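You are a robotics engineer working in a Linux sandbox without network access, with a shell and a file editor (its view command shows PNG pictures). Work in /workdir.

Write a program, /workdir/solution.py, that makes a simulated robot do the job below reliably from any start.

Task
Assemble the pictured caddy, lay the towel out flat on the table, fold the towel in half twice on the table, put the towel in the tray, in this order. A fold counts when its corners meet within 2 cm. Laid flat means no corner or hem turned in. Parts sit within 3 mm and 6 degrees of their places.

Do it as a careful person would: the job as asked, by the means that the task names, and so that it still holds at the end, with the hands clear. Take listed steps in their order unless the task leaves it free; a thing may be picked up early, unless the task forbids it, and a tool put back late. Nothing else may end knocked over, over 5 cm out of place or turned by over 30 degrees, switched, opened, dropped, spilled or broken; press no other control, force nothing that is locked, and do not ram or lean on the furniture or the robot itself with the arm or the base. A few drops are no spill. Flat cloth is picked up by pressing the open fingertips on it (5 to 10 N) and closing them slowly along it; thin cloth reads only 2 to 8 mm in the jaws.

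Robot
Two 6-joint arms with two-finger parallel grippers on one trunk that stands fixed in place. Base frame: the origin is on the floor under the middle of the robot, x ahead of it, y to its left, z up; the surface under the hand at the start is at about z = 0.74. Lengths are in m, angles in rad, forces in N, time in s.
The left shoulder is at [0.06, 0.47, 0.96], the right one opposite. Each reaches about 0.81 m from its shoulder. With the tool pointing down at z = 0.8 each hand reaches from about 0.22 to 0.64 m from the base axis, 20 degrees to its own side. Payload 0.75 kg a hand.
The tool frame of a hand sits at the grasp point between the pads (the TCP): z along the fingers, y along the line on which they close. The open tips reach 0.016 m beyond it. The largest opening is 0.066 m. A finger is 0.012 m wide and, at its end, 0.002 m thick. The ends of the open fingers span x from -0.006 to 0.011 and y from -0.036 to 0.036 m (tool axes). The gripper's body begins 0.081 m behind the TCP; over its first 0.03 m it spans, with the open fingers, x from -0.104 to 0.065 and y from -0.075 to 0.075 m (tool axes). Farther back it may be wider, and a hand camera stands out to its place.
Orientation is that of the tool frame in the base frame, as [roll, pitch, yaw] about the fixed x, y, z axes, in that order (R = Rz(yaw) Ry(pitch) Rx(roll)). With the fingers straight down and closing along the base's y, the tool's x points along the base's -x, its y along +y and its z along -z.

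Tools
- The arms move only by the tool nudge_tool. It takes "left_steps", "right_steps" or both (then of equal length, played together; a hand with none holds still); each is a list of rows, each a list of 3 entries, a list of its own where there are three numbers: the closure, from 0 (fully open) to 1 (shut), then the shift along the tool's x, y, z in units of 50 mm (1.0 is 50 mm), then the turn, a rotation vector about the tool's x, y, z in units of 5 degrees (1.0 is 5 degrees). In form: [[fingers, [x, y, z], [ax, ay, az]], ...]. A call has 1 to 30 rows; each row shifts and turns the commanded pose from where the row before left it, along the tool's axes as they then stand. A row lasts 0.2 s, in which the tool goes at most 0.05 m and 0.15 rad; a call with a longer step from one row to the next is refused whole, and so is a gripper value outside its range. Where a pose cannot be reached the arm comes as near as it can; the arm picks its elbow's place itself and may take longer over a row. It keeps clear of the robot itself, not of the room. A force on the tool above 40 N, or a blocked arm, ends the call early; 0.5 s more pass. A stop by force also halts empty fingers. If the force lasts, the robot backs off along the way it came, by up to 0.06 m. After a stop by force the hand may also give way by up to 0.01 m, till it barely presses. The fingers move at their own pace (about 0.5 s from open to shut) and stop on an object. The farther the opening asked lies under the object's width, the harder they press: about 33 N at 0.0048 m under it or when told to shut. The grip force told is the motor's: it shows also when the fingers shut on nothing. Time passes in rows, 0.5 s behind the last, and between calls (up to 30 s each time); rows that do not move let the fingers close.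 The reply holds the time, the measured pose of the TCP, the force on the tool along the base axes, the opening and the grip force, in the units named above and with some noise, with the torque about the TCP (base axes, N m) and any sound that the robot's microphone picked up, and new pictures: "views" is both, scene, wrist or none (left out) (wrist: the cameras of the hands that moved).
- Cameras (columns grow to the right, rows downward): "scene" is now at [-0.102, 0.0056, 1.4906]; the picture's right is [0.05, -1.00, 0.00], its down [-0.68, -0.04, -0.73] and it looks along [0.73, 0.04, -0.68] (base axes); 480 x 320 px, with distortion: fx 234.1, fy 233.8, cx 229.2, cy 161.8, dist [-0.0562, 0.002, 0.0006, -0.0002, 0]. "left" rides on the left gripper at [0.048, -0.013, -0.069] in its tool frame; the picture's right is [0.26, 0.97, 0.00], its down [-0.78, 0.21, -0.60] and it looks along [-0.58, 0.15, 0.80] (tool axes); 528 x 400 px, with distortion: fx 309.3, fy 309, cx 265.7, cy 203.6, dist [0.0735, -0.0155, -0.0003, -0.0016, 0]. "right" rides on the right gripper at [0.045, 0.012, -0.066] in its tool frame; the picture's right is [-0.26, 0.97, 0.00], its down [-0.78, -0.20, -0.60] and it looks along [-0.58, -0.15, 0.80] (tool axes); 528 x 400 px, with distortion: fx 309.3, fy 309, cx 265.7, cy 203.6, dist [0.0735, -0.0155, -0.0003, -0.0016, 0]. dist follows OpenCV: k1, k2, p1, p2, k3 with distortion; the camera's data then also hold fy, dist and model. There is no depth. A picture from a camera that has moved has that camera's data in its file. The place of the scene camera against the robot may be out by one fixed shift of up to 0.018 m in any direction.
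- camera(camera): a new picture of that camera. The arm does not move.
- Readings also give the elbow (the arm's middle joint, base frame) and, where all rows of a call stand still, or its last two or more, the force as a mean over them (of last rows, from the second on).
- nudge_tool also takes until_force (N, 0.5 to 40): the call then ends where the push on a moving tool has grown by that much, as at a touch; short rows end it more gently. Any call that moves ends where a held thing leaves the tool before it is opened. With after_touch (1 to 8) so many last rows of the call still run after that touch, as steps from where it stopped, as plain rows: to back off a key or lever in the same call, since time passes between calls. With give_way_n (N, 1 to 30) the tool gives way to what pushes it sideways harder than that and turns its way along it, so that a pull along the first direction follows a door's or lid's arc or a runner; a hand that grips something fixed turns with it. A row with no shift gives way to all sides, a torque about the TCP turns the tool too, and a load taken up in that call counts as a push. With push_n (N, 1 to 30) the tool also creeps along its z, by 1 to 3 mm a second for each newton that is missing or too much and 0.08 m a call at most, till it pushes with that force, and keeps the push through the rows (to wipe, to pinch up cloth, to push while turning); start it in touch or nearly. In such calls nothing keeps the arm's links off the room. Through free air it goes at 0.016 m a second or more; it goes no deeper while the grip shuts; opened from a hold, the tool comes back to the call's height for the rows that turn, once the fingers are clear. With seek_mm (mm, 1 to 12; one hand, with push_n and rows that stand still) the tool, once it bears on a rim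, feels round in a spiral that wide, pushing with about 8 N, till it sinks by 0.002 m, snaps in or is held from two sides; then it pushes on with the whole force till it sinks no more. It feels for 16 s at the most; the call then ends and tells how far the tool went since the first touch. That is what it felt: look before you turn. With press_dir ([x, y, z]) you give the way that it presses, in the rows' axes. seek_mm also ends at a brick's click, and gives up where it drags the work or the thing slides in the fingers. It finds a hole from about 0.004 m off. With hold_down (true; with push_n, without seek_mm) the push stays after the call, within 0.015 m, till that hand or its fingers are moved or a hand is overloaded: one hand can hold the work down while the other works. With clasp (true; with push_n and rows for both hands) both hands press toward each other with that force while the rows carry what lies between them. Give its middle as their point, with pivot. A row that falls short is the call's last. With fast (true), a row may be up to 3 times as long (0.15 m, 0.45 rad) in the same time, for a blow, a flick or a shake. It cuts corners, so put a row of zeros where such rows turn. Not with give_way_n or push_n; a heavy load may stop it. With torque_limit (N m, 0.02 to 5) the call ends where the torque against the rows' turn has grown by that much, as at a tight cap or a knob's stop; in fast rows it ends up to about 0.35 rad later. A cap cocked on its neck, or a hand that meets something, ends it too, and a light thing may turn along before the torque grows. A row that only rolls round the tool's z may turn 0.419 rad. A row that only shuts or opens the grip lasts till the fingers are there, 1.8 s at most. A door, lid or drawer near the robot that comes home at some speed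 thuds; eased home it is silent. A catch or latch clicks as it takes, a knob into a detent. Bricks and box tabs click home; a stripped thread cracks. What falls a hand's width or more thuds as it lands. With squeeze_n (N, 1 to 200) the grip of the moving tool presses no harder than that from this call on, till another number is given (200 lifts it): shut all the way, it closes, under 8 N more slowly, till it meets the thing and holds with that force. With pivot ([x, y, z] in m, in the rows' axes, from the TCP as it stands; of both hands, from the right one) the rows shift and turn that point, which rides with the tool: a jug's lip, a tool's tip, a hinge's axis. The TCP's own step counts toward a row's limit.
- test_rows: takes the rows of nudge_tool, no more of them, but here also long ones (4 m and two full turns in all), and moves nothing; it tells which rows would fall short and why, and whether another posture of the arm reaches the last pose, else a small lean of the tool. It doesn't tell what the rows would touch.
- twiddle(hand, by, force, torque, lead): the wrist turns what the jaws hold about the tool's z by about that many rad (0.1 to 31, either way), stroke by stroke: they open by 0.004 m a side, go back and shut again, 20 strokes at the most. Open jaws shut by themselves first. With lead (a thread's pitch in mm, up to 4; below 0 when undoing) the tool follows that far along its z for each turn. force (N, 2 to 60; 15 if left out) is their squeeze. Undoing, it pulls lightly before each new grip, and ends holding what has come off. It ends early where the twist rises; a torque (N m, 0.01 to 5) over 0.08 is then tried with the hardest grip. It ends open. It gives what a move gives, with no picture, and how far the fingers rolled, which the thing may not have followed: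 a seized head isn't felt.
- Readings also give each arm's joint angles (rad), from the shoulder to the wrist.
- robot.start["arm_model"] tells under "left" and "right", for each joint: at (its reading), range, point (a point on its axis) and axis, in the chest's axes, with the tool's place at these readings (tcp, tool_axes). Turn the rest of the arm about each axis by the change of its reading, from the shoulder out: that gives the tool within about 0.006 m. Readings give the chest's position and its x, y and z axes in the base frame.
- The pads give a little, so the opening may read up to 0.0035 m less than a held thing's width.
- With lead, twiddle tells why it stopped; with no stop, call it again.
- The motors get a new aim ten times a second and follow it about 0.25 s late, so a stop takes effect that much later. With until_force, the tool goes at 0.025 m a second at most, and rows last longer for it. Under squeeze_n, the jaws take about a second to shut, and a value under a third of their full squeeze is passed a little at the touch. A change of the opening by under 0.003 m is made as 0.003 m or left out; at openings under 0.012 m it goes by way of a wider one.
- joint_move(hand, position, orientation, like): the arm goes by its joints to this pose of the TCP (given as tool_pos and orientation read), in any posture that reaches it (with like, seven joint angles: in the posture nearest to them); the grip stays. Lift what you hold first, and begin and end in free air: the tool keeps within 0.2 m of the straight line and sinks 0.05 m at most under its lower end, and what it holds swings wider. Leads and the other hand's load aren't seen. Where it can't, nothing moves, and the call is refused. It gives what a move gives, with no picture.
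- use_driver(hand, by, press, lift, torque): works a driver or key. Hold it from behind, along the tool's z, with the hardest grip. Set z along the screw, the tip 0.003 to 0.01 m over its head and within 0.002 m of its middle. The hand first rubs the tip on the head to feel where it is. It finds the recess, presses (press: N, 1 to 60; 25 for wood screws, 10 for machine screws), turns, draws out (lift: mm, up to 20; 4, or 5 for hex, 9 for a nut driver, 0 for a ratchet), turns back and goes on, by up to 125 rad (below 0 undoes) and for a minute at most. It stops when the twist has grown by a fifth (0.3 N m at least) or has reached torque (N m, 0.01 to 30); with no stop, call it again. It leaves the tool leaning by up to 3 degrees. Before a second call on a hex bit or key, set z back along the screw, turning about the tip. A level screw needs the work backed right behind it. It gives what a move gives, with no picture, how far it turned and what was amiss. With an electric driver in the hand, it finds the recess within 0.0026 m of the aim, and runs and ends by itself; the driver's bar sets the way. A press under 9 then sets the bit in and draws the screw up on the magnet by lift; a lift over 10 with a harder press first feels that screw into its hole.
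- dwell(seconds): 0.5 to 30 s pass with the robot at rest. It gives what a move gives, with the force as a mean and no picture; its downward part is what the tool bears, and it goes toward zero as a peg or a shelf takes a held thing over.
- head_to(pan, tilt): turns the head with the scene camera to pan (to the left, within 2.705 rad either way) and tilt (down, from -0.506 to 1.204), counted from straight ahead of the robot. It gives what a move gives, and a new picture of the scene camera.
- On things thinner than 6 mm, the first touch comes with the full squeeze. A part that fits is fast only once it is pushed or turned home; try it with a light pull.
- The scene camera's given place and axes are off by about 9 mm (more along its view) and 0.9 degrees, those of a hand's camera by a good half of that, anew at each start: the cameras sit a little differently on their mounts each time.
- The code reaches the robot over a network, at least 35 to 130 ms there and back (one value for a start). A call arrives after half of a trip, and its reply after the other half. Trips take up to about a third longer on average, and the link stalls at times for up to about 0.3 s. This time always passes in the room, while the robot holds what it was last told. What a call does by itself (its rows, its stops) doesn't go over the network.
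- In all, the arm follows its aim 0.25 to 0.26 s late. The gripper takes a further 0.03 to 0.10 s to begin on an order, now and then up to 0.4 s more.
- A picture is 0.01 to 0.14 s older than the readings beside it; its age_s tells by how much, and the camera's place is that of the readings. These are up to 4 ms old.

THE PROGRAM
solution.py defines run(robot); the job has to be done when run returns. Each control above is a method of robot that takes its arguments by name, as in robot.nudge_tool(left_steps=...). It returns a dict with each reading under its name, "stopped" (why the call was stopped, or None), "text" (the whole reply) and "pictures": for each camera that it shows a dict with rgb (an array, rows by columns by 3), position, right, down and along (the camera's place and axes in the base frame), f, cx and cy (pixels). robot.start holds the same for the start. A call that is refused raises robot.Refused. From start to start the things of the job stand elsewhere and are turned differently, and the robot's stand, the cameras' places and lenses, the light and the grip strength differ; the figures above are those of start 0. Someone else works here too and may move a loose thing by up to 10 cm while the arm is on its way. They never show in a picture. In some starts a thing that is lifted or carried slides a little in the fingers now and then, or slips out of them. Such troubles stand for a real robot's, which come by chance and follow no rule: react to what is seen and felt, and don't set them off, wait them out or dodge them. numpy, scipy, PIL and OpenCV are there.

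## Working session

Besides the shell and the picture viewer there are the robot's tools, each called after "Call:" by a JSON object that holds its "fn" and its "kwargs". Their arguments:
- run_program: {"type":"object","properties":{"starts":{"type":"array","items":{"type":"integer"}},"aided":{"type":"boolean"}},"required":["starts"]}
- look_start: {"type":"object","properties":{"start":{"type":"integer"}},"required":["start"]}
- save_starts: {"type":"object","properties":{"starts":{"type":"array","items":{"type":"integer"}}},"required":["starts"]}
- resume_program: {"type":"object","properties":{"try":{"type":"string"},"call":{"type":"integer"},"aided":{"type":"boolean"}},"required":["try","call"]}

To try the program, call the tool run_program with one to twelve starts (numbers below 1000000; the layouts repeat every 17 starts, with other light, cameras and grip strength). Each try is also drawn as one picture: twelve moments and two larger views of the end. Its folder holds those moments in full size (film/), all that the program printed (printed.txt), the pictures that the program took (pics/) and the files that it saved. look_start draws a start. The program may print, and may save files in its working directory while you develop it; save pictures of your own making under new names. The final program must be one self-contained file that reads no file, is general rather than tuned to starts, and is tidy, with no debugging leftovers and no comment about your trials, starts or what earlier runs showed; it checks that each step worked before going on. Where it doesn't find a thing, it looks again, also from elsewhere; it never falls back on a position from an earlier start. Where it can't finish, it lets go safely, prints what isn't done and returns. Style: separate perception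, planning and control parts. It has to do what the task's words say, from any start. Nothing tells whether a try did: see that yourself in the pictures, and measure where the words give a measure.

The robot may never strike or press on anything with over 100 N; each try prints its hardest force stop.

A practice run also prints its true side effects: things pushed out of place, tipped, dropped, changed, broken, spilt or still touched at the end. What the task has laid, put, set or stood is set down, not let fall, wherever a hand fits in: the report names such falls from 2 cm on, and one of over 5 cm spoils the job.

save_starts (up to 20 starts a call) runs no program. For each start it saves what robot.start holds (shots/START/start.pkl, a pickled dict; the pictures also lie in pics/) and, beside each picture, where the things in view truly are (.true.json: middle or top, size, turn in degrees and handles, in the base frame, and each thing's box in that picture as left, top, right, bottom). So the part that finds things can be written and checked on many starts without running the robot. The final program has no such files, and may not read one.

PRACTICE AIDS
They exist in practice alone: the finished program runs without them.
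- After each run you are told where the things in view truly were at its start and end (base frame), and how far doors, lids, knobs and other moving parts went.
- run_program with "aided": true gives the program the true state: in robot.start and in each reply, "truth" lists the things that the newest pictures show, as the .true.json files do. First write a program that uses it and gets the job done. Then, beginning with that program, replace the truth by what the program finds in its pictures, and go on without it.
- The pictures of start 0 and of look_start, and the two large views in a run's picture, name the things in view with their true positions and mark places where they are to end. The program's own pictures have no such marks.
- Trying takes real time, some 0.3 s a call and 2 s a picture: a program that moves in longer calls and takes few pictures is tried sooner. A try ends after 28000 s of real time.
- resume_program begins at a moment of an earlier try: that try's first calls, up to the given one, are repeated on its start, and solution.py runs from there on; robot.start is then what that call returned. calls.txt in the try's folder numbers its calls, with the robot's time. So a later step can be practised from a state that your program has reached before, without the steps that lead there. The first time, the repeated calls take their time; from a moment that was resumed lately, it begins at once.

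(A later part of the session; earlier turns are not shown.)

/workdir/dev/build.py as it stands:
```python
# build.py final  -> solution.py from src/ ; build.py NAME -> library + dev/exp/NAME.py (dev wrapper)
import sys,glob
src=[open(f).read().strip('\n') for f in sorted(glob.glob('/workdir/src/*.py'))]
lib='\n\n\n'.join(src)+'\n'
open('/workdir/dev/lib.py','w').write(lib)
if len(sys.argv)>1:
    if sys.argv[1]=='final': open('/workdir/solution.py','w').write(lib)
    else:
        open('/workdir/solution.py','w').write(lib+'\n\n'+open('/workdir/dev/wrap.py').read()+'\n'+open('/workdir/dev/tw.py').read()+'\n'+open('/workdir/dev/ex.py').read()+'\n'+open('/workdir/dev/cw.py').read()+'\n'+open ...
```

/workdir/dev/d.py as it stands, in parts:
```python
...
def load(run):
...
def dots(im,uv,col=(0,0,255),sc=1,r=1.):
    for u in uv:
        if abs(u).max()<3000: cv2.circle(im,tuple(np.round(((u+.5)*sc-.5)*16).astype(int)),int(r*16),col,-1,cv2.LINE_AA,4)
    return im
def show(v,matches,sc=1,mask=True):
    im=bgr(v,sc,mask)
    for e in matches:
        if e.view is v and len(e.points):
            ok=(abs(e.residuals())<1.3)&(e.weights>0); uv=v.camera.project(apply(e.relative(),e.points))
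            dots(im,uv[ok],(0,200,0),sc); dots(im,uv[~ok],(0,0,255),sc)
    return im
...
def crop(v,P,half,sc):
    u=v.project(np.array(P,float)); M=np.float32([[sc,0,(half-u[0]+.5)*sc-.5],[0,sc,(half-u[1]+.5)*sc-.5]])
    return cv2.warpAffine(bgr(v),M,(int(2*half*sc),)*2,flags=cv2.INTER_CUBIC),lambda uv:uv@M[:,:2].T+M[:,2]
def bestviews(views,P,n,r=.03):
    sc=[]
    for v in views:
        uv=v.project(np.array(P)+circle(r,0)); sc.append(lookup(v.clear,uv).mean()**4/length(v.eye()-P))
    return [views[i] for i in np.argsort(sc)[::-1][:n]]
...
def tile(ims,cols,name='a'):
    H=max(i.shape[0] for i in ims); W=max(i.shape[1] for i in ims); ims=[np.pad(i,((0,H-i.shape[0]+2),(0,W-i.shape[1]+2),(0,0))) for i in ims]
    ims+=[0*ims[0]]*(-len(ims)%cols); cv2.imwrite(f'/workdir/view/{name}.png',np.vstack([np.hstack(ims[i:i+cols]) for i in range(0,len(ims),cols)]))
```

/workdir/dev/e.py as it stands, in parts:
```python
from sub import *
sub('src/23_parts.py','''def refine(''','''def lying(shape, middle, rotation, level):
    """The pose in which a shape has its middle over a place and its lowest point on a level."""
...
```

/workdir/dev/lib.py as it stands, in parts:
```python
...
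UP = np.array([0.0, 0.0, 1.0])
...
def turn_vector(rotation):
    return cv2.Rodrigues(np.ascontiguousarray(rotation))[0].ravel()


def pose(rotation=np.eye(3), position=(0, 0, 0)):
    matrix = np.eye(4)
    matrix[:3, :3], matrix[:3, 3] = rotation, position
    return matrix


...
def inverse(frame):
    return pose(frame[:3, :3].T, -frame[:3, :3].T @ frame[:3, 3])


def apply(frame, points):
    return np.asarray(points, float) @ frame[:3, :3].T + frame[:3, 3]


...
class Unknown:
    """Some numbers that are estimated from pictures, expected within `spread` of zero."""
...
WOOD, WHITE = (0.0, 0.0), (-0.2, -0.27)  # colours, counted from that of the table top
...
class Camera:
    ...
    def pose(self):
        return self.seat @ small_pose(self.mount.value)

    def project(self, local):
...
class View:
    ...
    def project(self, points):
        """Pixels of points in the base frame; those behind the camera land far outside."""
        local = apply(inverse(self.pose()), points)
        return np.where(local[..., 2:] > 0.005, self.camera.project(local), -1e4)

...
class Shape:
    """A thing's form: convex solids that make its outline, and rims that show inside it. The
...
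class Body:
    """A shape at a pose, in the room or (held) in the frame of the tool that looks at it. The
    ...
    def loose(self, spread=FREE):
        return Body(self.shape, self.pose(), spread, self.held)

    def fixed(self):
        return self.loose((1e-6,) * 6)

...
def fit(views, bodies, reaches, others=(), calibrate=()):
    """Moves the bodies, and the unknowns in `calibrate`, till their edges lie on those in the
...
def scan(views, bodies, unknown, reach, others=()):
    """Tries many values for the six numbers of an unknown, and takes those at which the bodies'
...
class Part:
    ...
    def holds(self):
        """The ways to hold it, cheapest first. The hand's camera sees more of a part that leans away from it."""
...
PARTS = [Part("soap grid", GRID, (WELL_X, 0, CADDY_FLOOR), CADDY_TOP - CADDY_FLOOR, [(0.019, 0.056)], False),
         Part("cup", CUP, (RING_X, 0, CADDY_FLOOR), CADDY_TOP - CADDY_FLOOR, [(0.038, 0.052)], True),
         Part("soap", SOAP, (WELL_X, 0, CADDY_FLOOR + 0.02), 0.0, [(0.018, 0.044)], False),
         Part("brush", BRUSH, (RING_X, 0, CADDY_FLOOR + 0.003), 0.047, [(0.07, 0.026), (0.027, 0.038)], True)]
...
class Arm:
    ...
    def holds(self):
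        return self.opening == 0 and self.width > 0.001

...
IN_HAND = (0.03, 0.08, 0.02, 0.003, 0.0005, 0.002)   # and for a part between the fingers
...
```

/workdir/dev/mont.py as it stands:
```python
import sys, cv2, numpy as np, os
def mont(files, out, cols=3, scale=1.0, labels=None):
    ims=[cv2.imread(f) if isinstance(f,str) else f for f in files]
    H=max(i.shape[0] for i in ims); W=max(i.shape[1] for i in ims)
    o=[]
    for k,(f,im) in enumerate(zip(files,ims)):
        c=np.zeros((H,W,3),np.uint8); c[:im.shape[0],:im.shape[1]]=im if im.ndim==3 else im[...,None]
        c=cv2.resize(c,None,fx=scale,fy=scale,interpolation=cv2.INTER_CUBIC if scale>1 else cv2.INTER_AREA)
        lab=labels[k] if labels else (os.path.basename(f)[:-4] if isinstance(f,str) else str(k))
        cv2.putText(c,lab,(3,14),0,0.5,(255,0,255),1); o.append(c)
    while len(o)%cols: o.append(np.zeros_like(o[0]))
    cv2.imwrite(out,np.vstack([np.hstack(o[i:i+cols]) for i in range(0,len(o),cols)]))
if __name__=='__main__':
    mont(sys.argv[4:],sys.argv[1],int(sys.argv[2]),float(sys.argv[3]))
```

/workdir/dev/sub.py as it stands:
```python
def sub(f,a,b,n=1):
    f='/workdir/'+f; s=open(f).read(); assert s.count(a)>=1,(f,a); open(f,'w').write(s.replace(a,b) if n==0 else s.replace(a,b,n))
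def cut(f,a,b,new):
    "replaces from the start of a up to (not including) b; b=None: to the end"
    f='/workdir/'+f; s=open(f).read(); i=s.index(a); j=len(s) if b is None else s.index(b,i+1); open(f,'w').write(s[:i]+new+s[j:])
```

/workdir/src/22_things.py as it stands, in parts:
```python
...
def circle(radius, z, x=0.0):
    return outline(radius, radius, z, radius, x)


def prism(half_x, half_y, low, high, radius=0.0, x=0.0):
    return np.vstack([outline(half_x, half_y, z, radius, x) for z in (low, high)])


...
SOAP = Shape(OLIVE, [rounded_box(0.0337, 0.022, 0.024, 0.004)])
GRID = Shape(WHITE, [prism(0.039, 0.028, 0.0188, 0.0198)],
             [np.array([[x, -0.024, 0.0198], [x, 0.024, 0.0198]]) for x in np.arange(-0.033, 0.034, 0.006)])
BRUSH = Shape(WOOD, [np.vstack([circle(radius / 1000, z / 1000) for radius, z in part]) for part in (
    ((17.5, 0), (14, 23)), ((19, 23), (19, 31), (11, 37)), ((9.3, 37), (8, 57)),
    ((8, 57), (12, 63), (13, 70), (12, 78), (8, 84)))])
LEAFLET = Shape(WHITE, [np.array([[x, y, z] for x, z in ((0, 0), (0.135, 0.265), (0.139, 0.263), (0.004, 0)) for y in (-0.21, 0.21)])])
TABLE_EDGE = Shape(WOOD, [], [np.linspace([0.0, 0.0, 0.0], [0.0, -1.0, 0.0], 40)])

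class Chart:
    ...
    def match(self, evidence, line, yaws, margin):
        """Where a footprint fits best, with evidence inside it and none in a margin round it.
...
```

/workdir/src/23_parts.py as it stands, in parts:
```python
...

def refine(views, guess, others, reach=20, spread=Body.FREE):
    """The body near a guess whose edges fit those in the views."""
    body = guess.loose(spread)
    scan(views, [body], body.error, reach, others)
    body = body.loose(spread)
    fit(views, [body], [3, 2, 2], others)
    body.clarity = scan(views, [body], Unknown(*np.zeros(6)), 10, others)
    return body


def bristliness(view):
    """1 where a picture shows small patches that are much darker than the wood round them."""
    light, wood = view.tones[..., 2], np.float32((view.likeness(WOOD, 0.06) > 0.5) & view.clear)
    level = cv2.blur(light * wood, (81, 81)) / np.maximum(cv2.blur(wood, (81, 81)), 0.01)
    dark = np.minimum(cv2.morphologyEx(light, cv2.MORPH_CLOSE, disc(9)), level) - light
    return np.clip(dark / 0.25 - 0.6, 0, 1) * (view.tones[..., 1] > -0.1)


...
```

View /workdir/view/a.png

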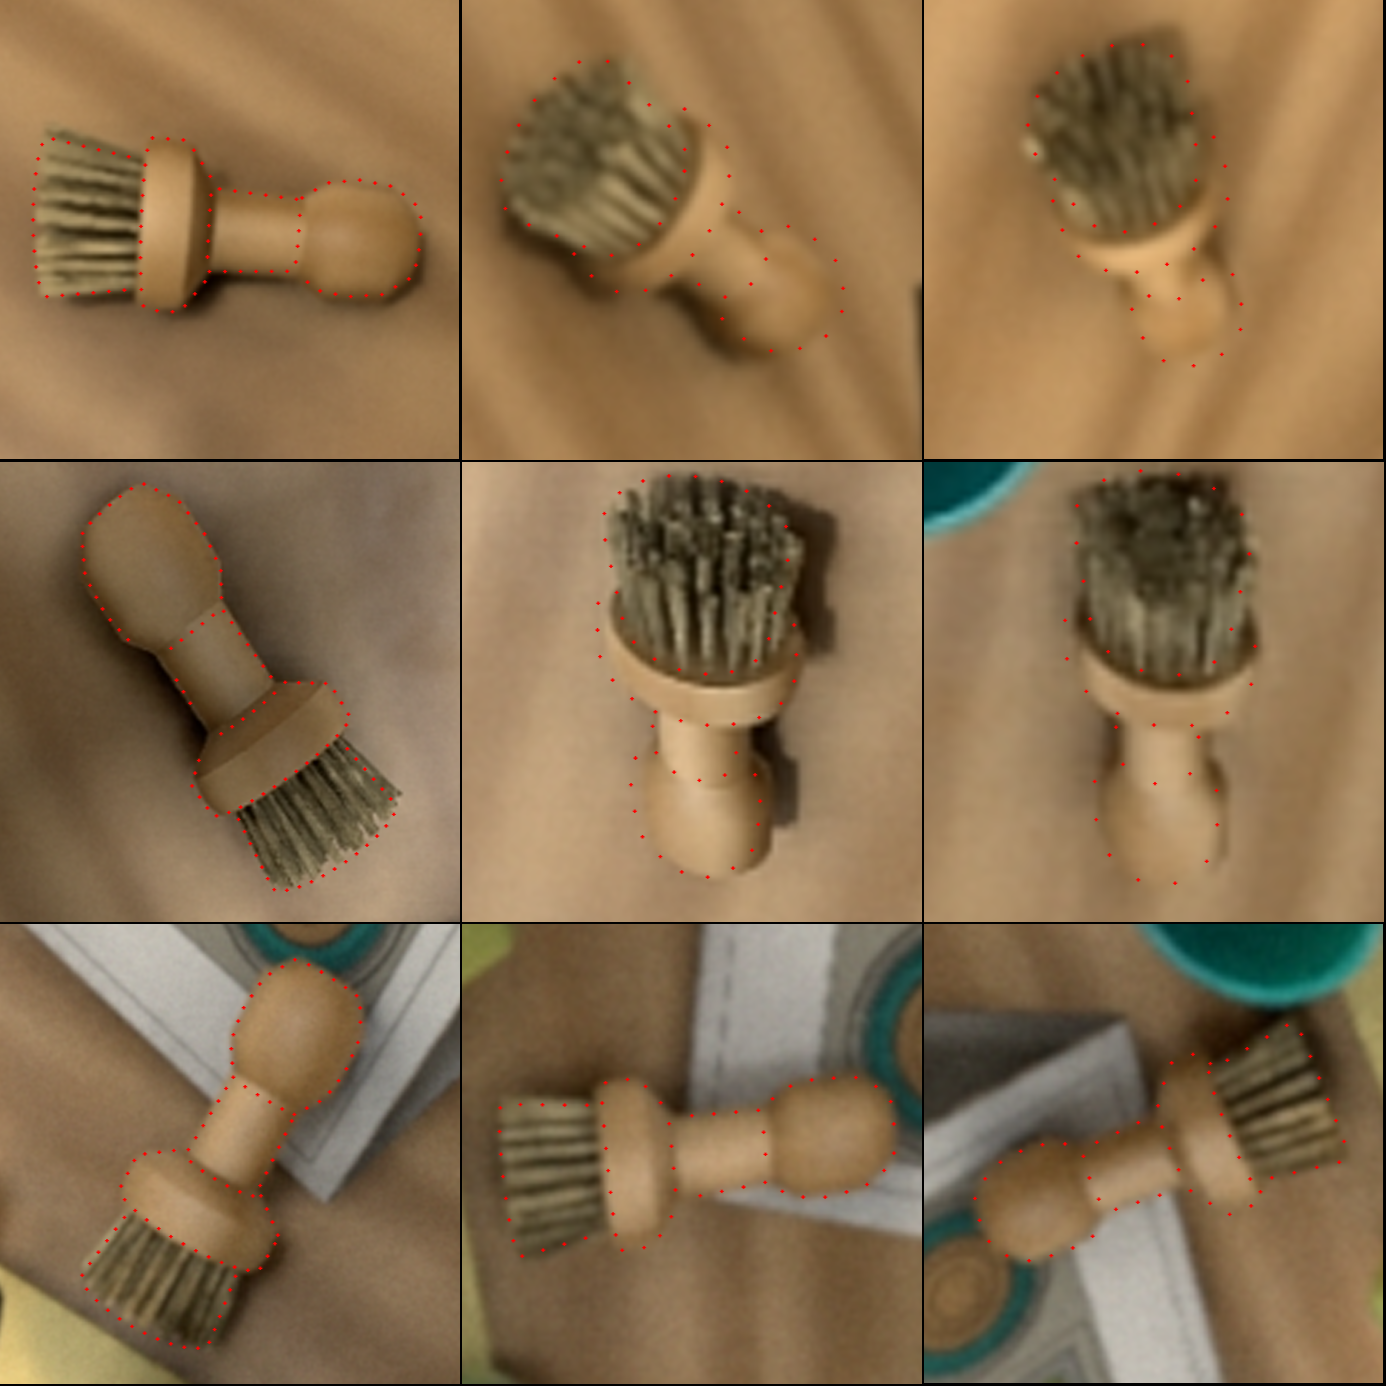

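```bash
cd /workdir/dev && python3 - <<'EOF'
from sub import *
f='src/22_things.py'
cut(f,'GRID = Shape','LEAFLET = ','''GRID = Shape(WHITE, [prism(0.039, 0.028, 0.0188, 0.0198)],
             [np.array([[x, -0.024, 0.0198], [x, 0.024, 0.0198]]) for x in np.arange(-0.033, 0.034, 0.006)]
             + [np.array([[-0.039, y, 0.0198], [0.039, y, 0.0198]]) for y in (-0.024, 0.024)])
BRUSH = Shape(WOOD, [np.vstack([circle(radius / 1000, z / 1000) for radius, z in part]) for part in (
    ((18, 0), (15, 23)), ((19, 23), (19, 31), (11, 37)), ((9.3, 37), (8, 57)),
    ((8, 57), (11.3, 62), (12.8, 68), (12.8, 73), (11, 79), (6.5, 84)), ((6.5, 84), (6.5, 84.1)))])
''')
f='src/23_parts.py'
cut(f,'def refine','def bristliness','''def refine(views, guess, others, reach=20, spread=Body.FREE):
    """The body round a guess whose edges fit those in the views. Since edges are easily taken for
    their neighbours, a fit far from the guess has to be clearly better than a near one."""
    fits = []
    for width in np.multiply.outer((0.3, 1.0), spread):
        body = guess.loose(width)
        scan(views, [body], body.error, reach, others)
        fits.append(body := body.loose(width))
        fit(views, [body], [3, 2, 2], others)
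        body.clarity = scan(views, [body], Unknown(*np.zeros(6)), 10, others)
    near, far = fits
    return far if far.clarity > 1.12 * near.clarity else near


''')
EOF
python3 build.py; cat > t35.py <<'EOF'
from d import *
import re
# in-hand estimates, redone: t35 run
TN={'grid':(PARTS[0],'soap grid'),'cup':(PARTS[1],'brush cup'),'soap':(PARTS[2],'olive soap'),'brus':(PARTS[3],'pot brush')}
for run in sys.argv[2:]:
    rig,V,T=load(run); w=rig.w; ims=[]
    for l in open(f'/workdir/runs/{run}/notes.txt'):
        if l.startswith(' picked'): pitch=float(l.split()[-1]); b=None
        m=re.match(r' load # (\d+) (\w+)',l)
        if m and m[2] in sys.argv[1]:
            p,name=TN[m[2]]; v=min(V['right'],key=lambda v:abs(v.call-int(m[1]))); t=v.truth[name]
            H=min(p.holds(),key=lambda h:abs(np.arctan2(h.frame[0,2],-h.frame[2,2])-pitch)+abs(h.height-p.grips[0][0]))
            b=refine([v],b or Body(p.shape,H.frame,held=True),[],60,IN_HAND); F=b.pose(v); mid=[0,0,.01] if p.shape is GRID else p.shape.middle
            d=b.pose()@inverse(H.frame); g=H.height*UP
            print(run[-2:],m[1],m[2],'c%.2f s%.2f'%(b.clarity,b.support),np.round((apply(F,mid)-apply(w.toMine,t['centre']))*1000,1),'t%.0f/%d'%(np.degrees(np.arccos(F[2,2])),t['tilt']),np.round((apply(b.pose(),g)-apply(H.frame,g))*1000,1),np.degrees(turn_vector(d[:3,:3])).round())
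            ims.append(show(v,fit([v],[b.fixed()],[2]),2,False)[:560,300:760])
    tile(ims[:6],3)
EOF
python3 t35.py grid 034_start0 034_start6; python3 t35.py brus,cup,soap 034_start3;python3 t35.py brus 034_start3 >/dev/null
```

```text
t0 18 grid c0.25 s0.69 [ 0.1  0.1 -0.7] t0/0 [0.5 0.7 2.3] [-0. -0. -0.]
t0 19 grid c0.21 s0.80 [ 0.5 -0.6 -0.8] t1/0 [0.6 0.4 6.8] [ 0. -1. -0.]
t0 36 grid c0.24 s0.69 [ 0.2  0.6 -3. ] t0/1 [ 0.4  0.4 -2.1] [ 0. -0. -0.]
t0 37 grid c0.21 s0.70 [-0.5  0.1 -1.4] t1/2 [ 1.3  0.6 -2.7] [-0. -2. -1.]
t0 51 grid c0.24 s0.66 [ 0.2 -0.2 -1.2] t1/1 [-0.3  0.5  0.9] [-0. -1.  0.]
t0 52 grid c0.21 s0.74 [ 0.2  0.2 -1.3] t0/2 [-0.2  0.6  1. ] [-1. -2.  0.]
t0 65 grid c0.25 s0.73 [-0.4  0.4 -0.9] t2/1 [-0.4  0.7  1.6] [-1. -1. -0.]
t0 66 grid c0.23 s0.73 [-0.2 -0.4 -0.6] t1/1 [-0.3  0.6  1.5] [-2. -2.  0.]
t0 80 grid c0.27 s0.76 [-0.5  0.4 -1.5] t3/4 [ 1.1  0.7 -4.7] [-0.  3. -1.]
t0 81 grid c0.22 s0.77 [-0.2 -0.1 -0.8] t0/1 [ 1.5  0.8 -5.5] [ 0.  3. -1.]
t0 96 grid c0.24 s0.70 [-0.1  0.7 -2.3] t3/3 [ 0.6  0.4 -1.8] [0. 2. 0.]
t0 97 grid c0.24 s0.71 [-0.1 -0.3 -1.1] t0/1 [ 1.5  0.6 -2.7] [ 0.  2. -0.]
t6 17 grid c0.26 s0.64 [0.8 0.1 0.4] t1/1 [1.2 0.4 0.3] [-1. -0. -0.]
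t6 18 grid c0.23 s0.72 [ 0.3 -0.9  1.6] t1/0 [ 1.7  0.8 -0.6] [-1.  0.  0.]
t6 33 grid c0.24 s0.62 [ 1.  -0.3  0.7] t2/2 [ 0.7  0.3 -1.9] [-1. -2. -0.]
t6 34 grid c0.24 s0.74 [ 0.3 -0.2  0.6] t0/1 [ 1.   0.7 -2.2] [-2. -2. -0.]
t6 51 grid c0.27 s0.67 [-0.2 -0.7  1.3] t1/2 [-0.8  0.6  1.7] [-0.  0. -0.]
t6 52 grid c0.23 s0.76 [-0.5 -0.5  1.5] t1/2 [-0.5  0.8  1.2] [0. 1. 0.]
t6 65 grid c0.26 s0.69 [ 0.  -0.   0.7] t1/0 [-0.2  0.6 -0.7] [-0. -1.  0.]
t6 66 grid c0.24 s0.75 [-0.  -1.1  1.1] t1/1 [ 0.3  0.7 -1.6] [-0. -1.  1.]
t6 83 grid c0.24 s0.53 [-0.3  0.9 -0.2] t10/11 [-1.2  1.5 -0.2] [ 7. -7. -2.]
t6 84 grid c0.21 s0.73 [ 0.1 -0.   1.6] t1/2 [-0.1  1.5 -1.5] [ 8. -7. -1.]
t6 101 grid c0.26 s0.67 [-0.1 -0.   1.1] t3/2 [ 0.5  0.6 -1.4] [-0. -3.  0.]
t6 102 grid c0.23 s0.73 [ 0.6 -0.6  1.4] t1/1 [ 1.1  0.8 -2.1] [-1. -2.  0.]
t3 84 cup c0.27 s0.96 [ 1.4 -1.4  1.4] t1/0 [0.8 0.8 0.5] [0. 0. 0.]
t3 85 cup c0.26 s0.97 [ 1.1 -0.2  0.3] t0/0 [0.8 0.8 0.5] [0. 0. 0.]
t3 100 soap c0.31 s0.84 [ 2.3 -0.8  1.9] t1/2 [-0.3  0.8  0.4] [ 0. -1.  0.]
t3 101 soap c0.30 s0.82 [ 1.3 -0.2  0.6] t2/0 [-0.4  0.8  0.4] [-0. -0.  0.]
t3 116 soap c0.32 s0.89 [ 2.2 -0.8  1.5] t1/1 [0.2 0.9 2.9] [ 0.  1. -0.]
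t3 117 soap c0.30 s0.93 [ 2.2 -0.2  0.3] t0/0 [0.3 0.8 3. ] [ 0.  1. -0.]
t3 133 brus c0.10 s0.44 [ 3.8 -1.6  0.1] t3/1 [-1.3  0.4  3.6] [-0.  3. -0.]
t3 134 brus c0.13 s0.66 [ 3.5 -1.6 -1. ] t8/6 [-0.9  0.7  3.5] [ 0.  2. -0.]
t3 149 brus c0.11 s0.50 [ 2.6 -2.5  8.2] t2/6 [ 3.5  1.3 -1.8] [ 1. -1.  1.]
t3 150 brus c0.15 s0.63 [-0.2 -1.5  8.3] t3/7 [ 4.   1.3 -2.4] [0. 2. 1.]
t3 165 brus c0.11 s0.53 [ 2.  -1.6  8.8] t3/4 [ 2.7  1.4 -3.6] [ 1. -3.  1.]
t3 166 brus c0.15 s0.70 [ 0.3 -1.8  7.3] t2/6 [ 2.8  1.2 -3.7] [-0. -0.  1.]
t3 181 brus c0.12 s0.50 [ 2.  -1.7  9.1] t2/7 [ 4.2  1.  -3.2] [ 2. -0. -1.]
t3 182 brus c0.16 s0.64 [ 0.5 -0.9  7.6] t2/7 [ 4.5  1.2 -2.8] [ 1.  3. -1.]
```

View /workdir/view/a.png

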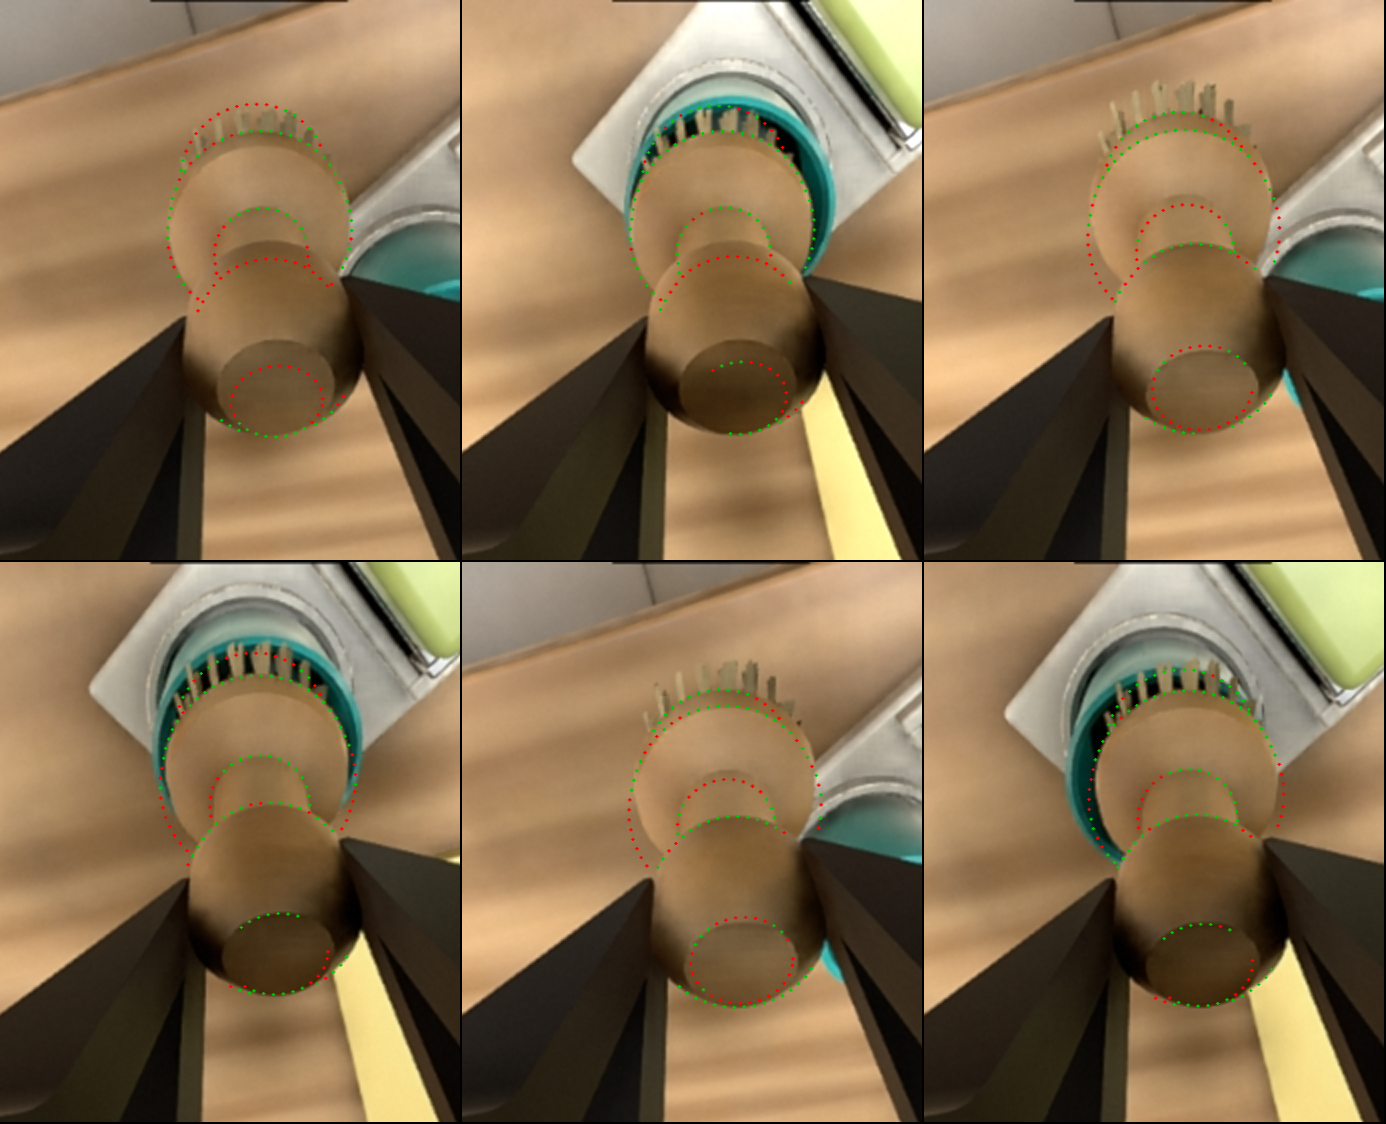

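```bash
cd /workdir/dev && cat > t36.py <<'EOF'
from d import *
rig,V,T=load('034_start3'); w=rig.w
v=min(V['right'],key=lambda v:abs(v.call-133)); t=v.truth['pot brush']; print(t)
c=apply(w.toMine,t['centre'])+[.002,-.001,.001-.042]
ims=[]
for k in range(2):
    im,f=crop(v,c+[0,0,.058],115,4)
    if k:
        for (r,z),col in zip(((7.3,84),(13,72),(8,57),(9.3,37),(19,31),(19,23),(18,0)),((0,0,255),(0,255,0),(255,0,0),(0,255,255),(255,0,255),(255,255,0),(255,255,255))):
            dots(im,f(v.project(c+circle(r/1000,z/1000))),col,1,1.5)
    else: im=np.uint8(np.clip((im.astype(float)-60)*1.7,0,255))
    ims.append(im[:,130:790])
tile(ims,2)
EOF
python3 t36.py
```

```text
{'name': 'pot brush', 'centre': [0.269, -0.513, 0.859], 'size': [0.038, 0.038, 0.084], 'yaw': 100.0, 'tilt': 1, 'foot_top_z': [0.817, 0.901]}
```

View /workdir/view/a.png

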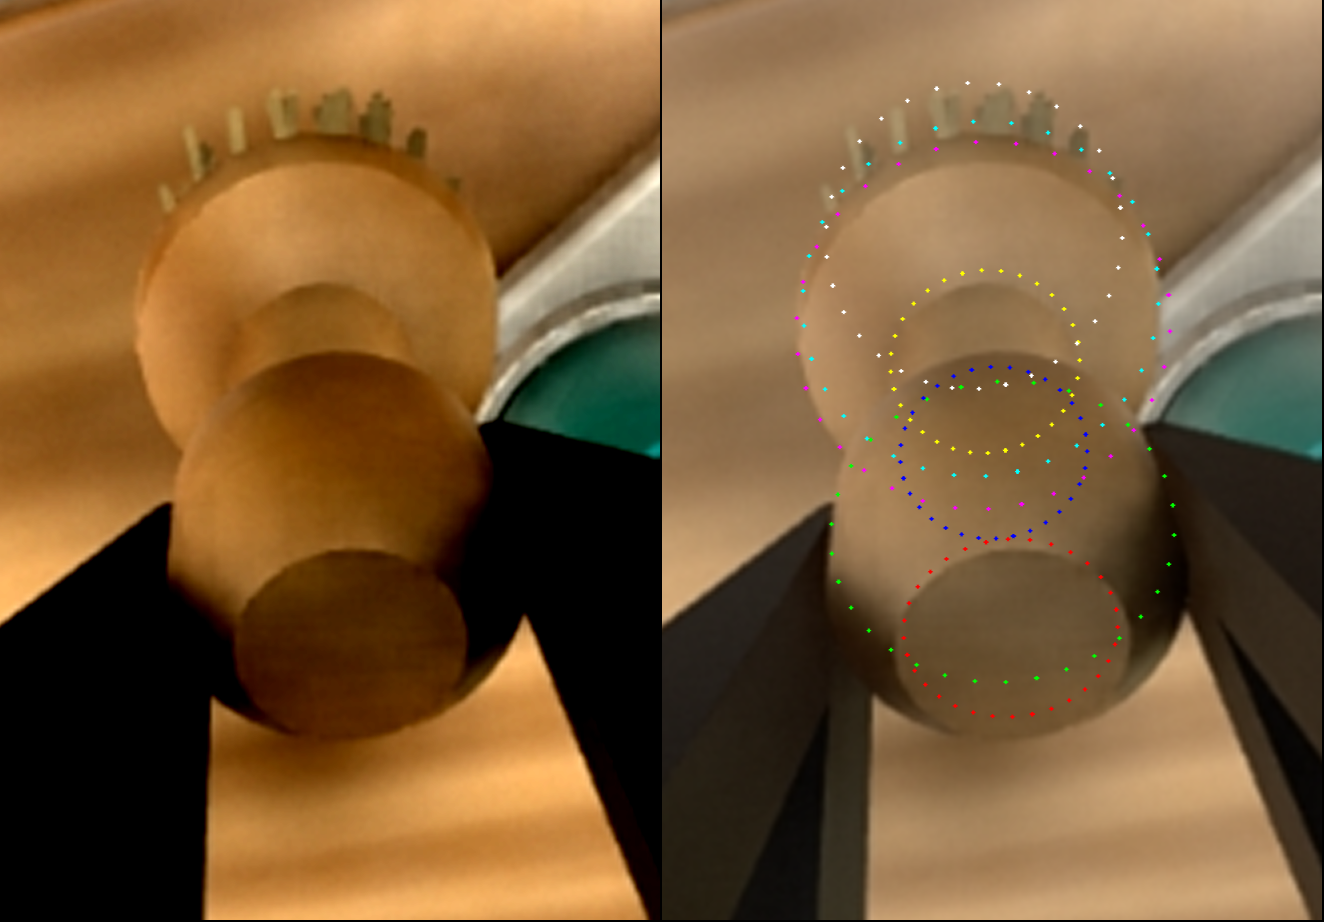

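```bash
cd /workdir/dev && cat > t37.py <<'EOF'
from d import *
def shape(p):
    a=p
    parts=(((a[0],0),(a[1],23)),((a[2],a[3]),(a[2],a[4]),(a[5],a[6])),((a[5],a[6]),(a[7],57)),((a[7],57),(a[8],61),(a[9],66),(a[10],71),(a[11],76),(a[12],80.5),(a[13],84)),((a[13],84),(a[13],84.1)))
    return Shape(WOOD,[np.vstack([circle(r/1000,z/1000) for r,z in q]) for q in parts])
p=np.array([18,15,18.6,23,32,9.3,37,8,11.2,12.8,13.2,12.8,11,7.8])
rig,V,T=load('034_start3'); w=rig.w; D=[]
for c in (126,133,134,149,150,165,166,181,182,143,159):
    v=min(V['right'],key=lambda v:abs(v.call-c)); t=v.truth['pot brush']
    b=Body(shape(p),pose(position=apply(w.toMine,t['centre'])+[.002,-.001,.001-.042]))
    sp=(.1*(t['tilt']>1)+.01,)*2+(1e-5,.0015,.0015,.0005)
    b=b.loose(sp); scan([v],[b],b.error,30); fit([v],[b],[4,3,2,2]); D.append(([v],b,t))
for s in (0,4,2):
    rig,V,T=load(f'033_start{s}'); b=Body(shape(p),pickle.load(open(f'cache/parts{s}.pkl','rb'))[5],Body.FREE); vs=bestviews(V['right'][2:],b.middle,1,.045); fit(vs,[b],[4,3,2,2]); D.append((vs,b,T['pot brush']))
def score(p,refit=False):
    S=shape(p); o=[]
    for vs,b,t in D:
        b.shape=S; old=b.error.value.copy(); fit(vs,[b],[2]); o.append(scan(vs,[b],Unknown(*np.zeros(6)),6))
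        if not refit: b.error.value[:]=old
    return np.mean(o)
best=score(p,True); print(best)
for step in (.5,.5,.25):
    for i in range(len(p)):
        for d in (step,-step):
            q=p.copy(); q[i]+=d*(2 if i in (3,4,6) else 1); s=score(q)
            if s>best: p=q; best=score(p,True); break
    print(round(best,4),p.tolist())
for vs,b,t in D: print(round(b.support,2),'t%.0f/%d'%(np.degrees(np.arccos(b.pose()[2,2])),t['tilt']),(b.error.value[3:]*1000).round(1),end=' | ')
tile([show(vs[0],fit(vs,[b.fixed()],[2]),2,False)[:560,300:760] for vs,b,t in D[1:7]],3)
EOF
time python3 t37.py
```

```text
0.14224108627864293
0.1652 [18.0, 15.5, 18.6, 22.0, 31.0, 8.8, 37.0, 8.5, 11.7, 13.3, 12.7, 12.8, 11.5, 7.8]
0.1678 [18.0, 15.0, 18.6, 22.0, 30.0, 8.8, 37.0, 9.0, 11.7, 13.8, 13.2, 12.8, 11.0, 7.8]
0.1724 [18.25, 14.75, 18.6, 21.5, 29.5, 9.05, 37.0, 9.0, 11.7, 13.55, 13.2, 12.8, 11.25, 7.8]
0.81 t0/0 [-1.5  0.4 -0.1] | 0.68 t0/1 [ 0.7 -0.3  0.6] | 0.8 t5/6 [ 0.3 -0.4  0.2] | 0.7 t6/6 [ 0.8 -1.4  0.5] | 0.79 t7/7 [-0.2 -0.6  0.3] | 0.7 t4/4 [ 0.7 -0.3  0.6] | 0.78 t6/6 [ 0.2 -0.7  0.1] | 0.69 t7/7 [ 0.3 -0.6  0.6] | 0.79 t6/7 [0.5 0.  0. ] | 0.55 t0/0 [0.4 0.1 0. ] | 0.63 t0/0 [ 0.4  0.3 -0.1] | 0.84 t96/96 [ 0.5  0.2 -1.1] | 0.82 t95/96 [ 0.2 -0.3 -2.7] | 0.89 t62/63 [ 1.6  0.3 -0.9] | 
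real	0m22.185s
user	0m38.762s
sys	0m0.564s
```

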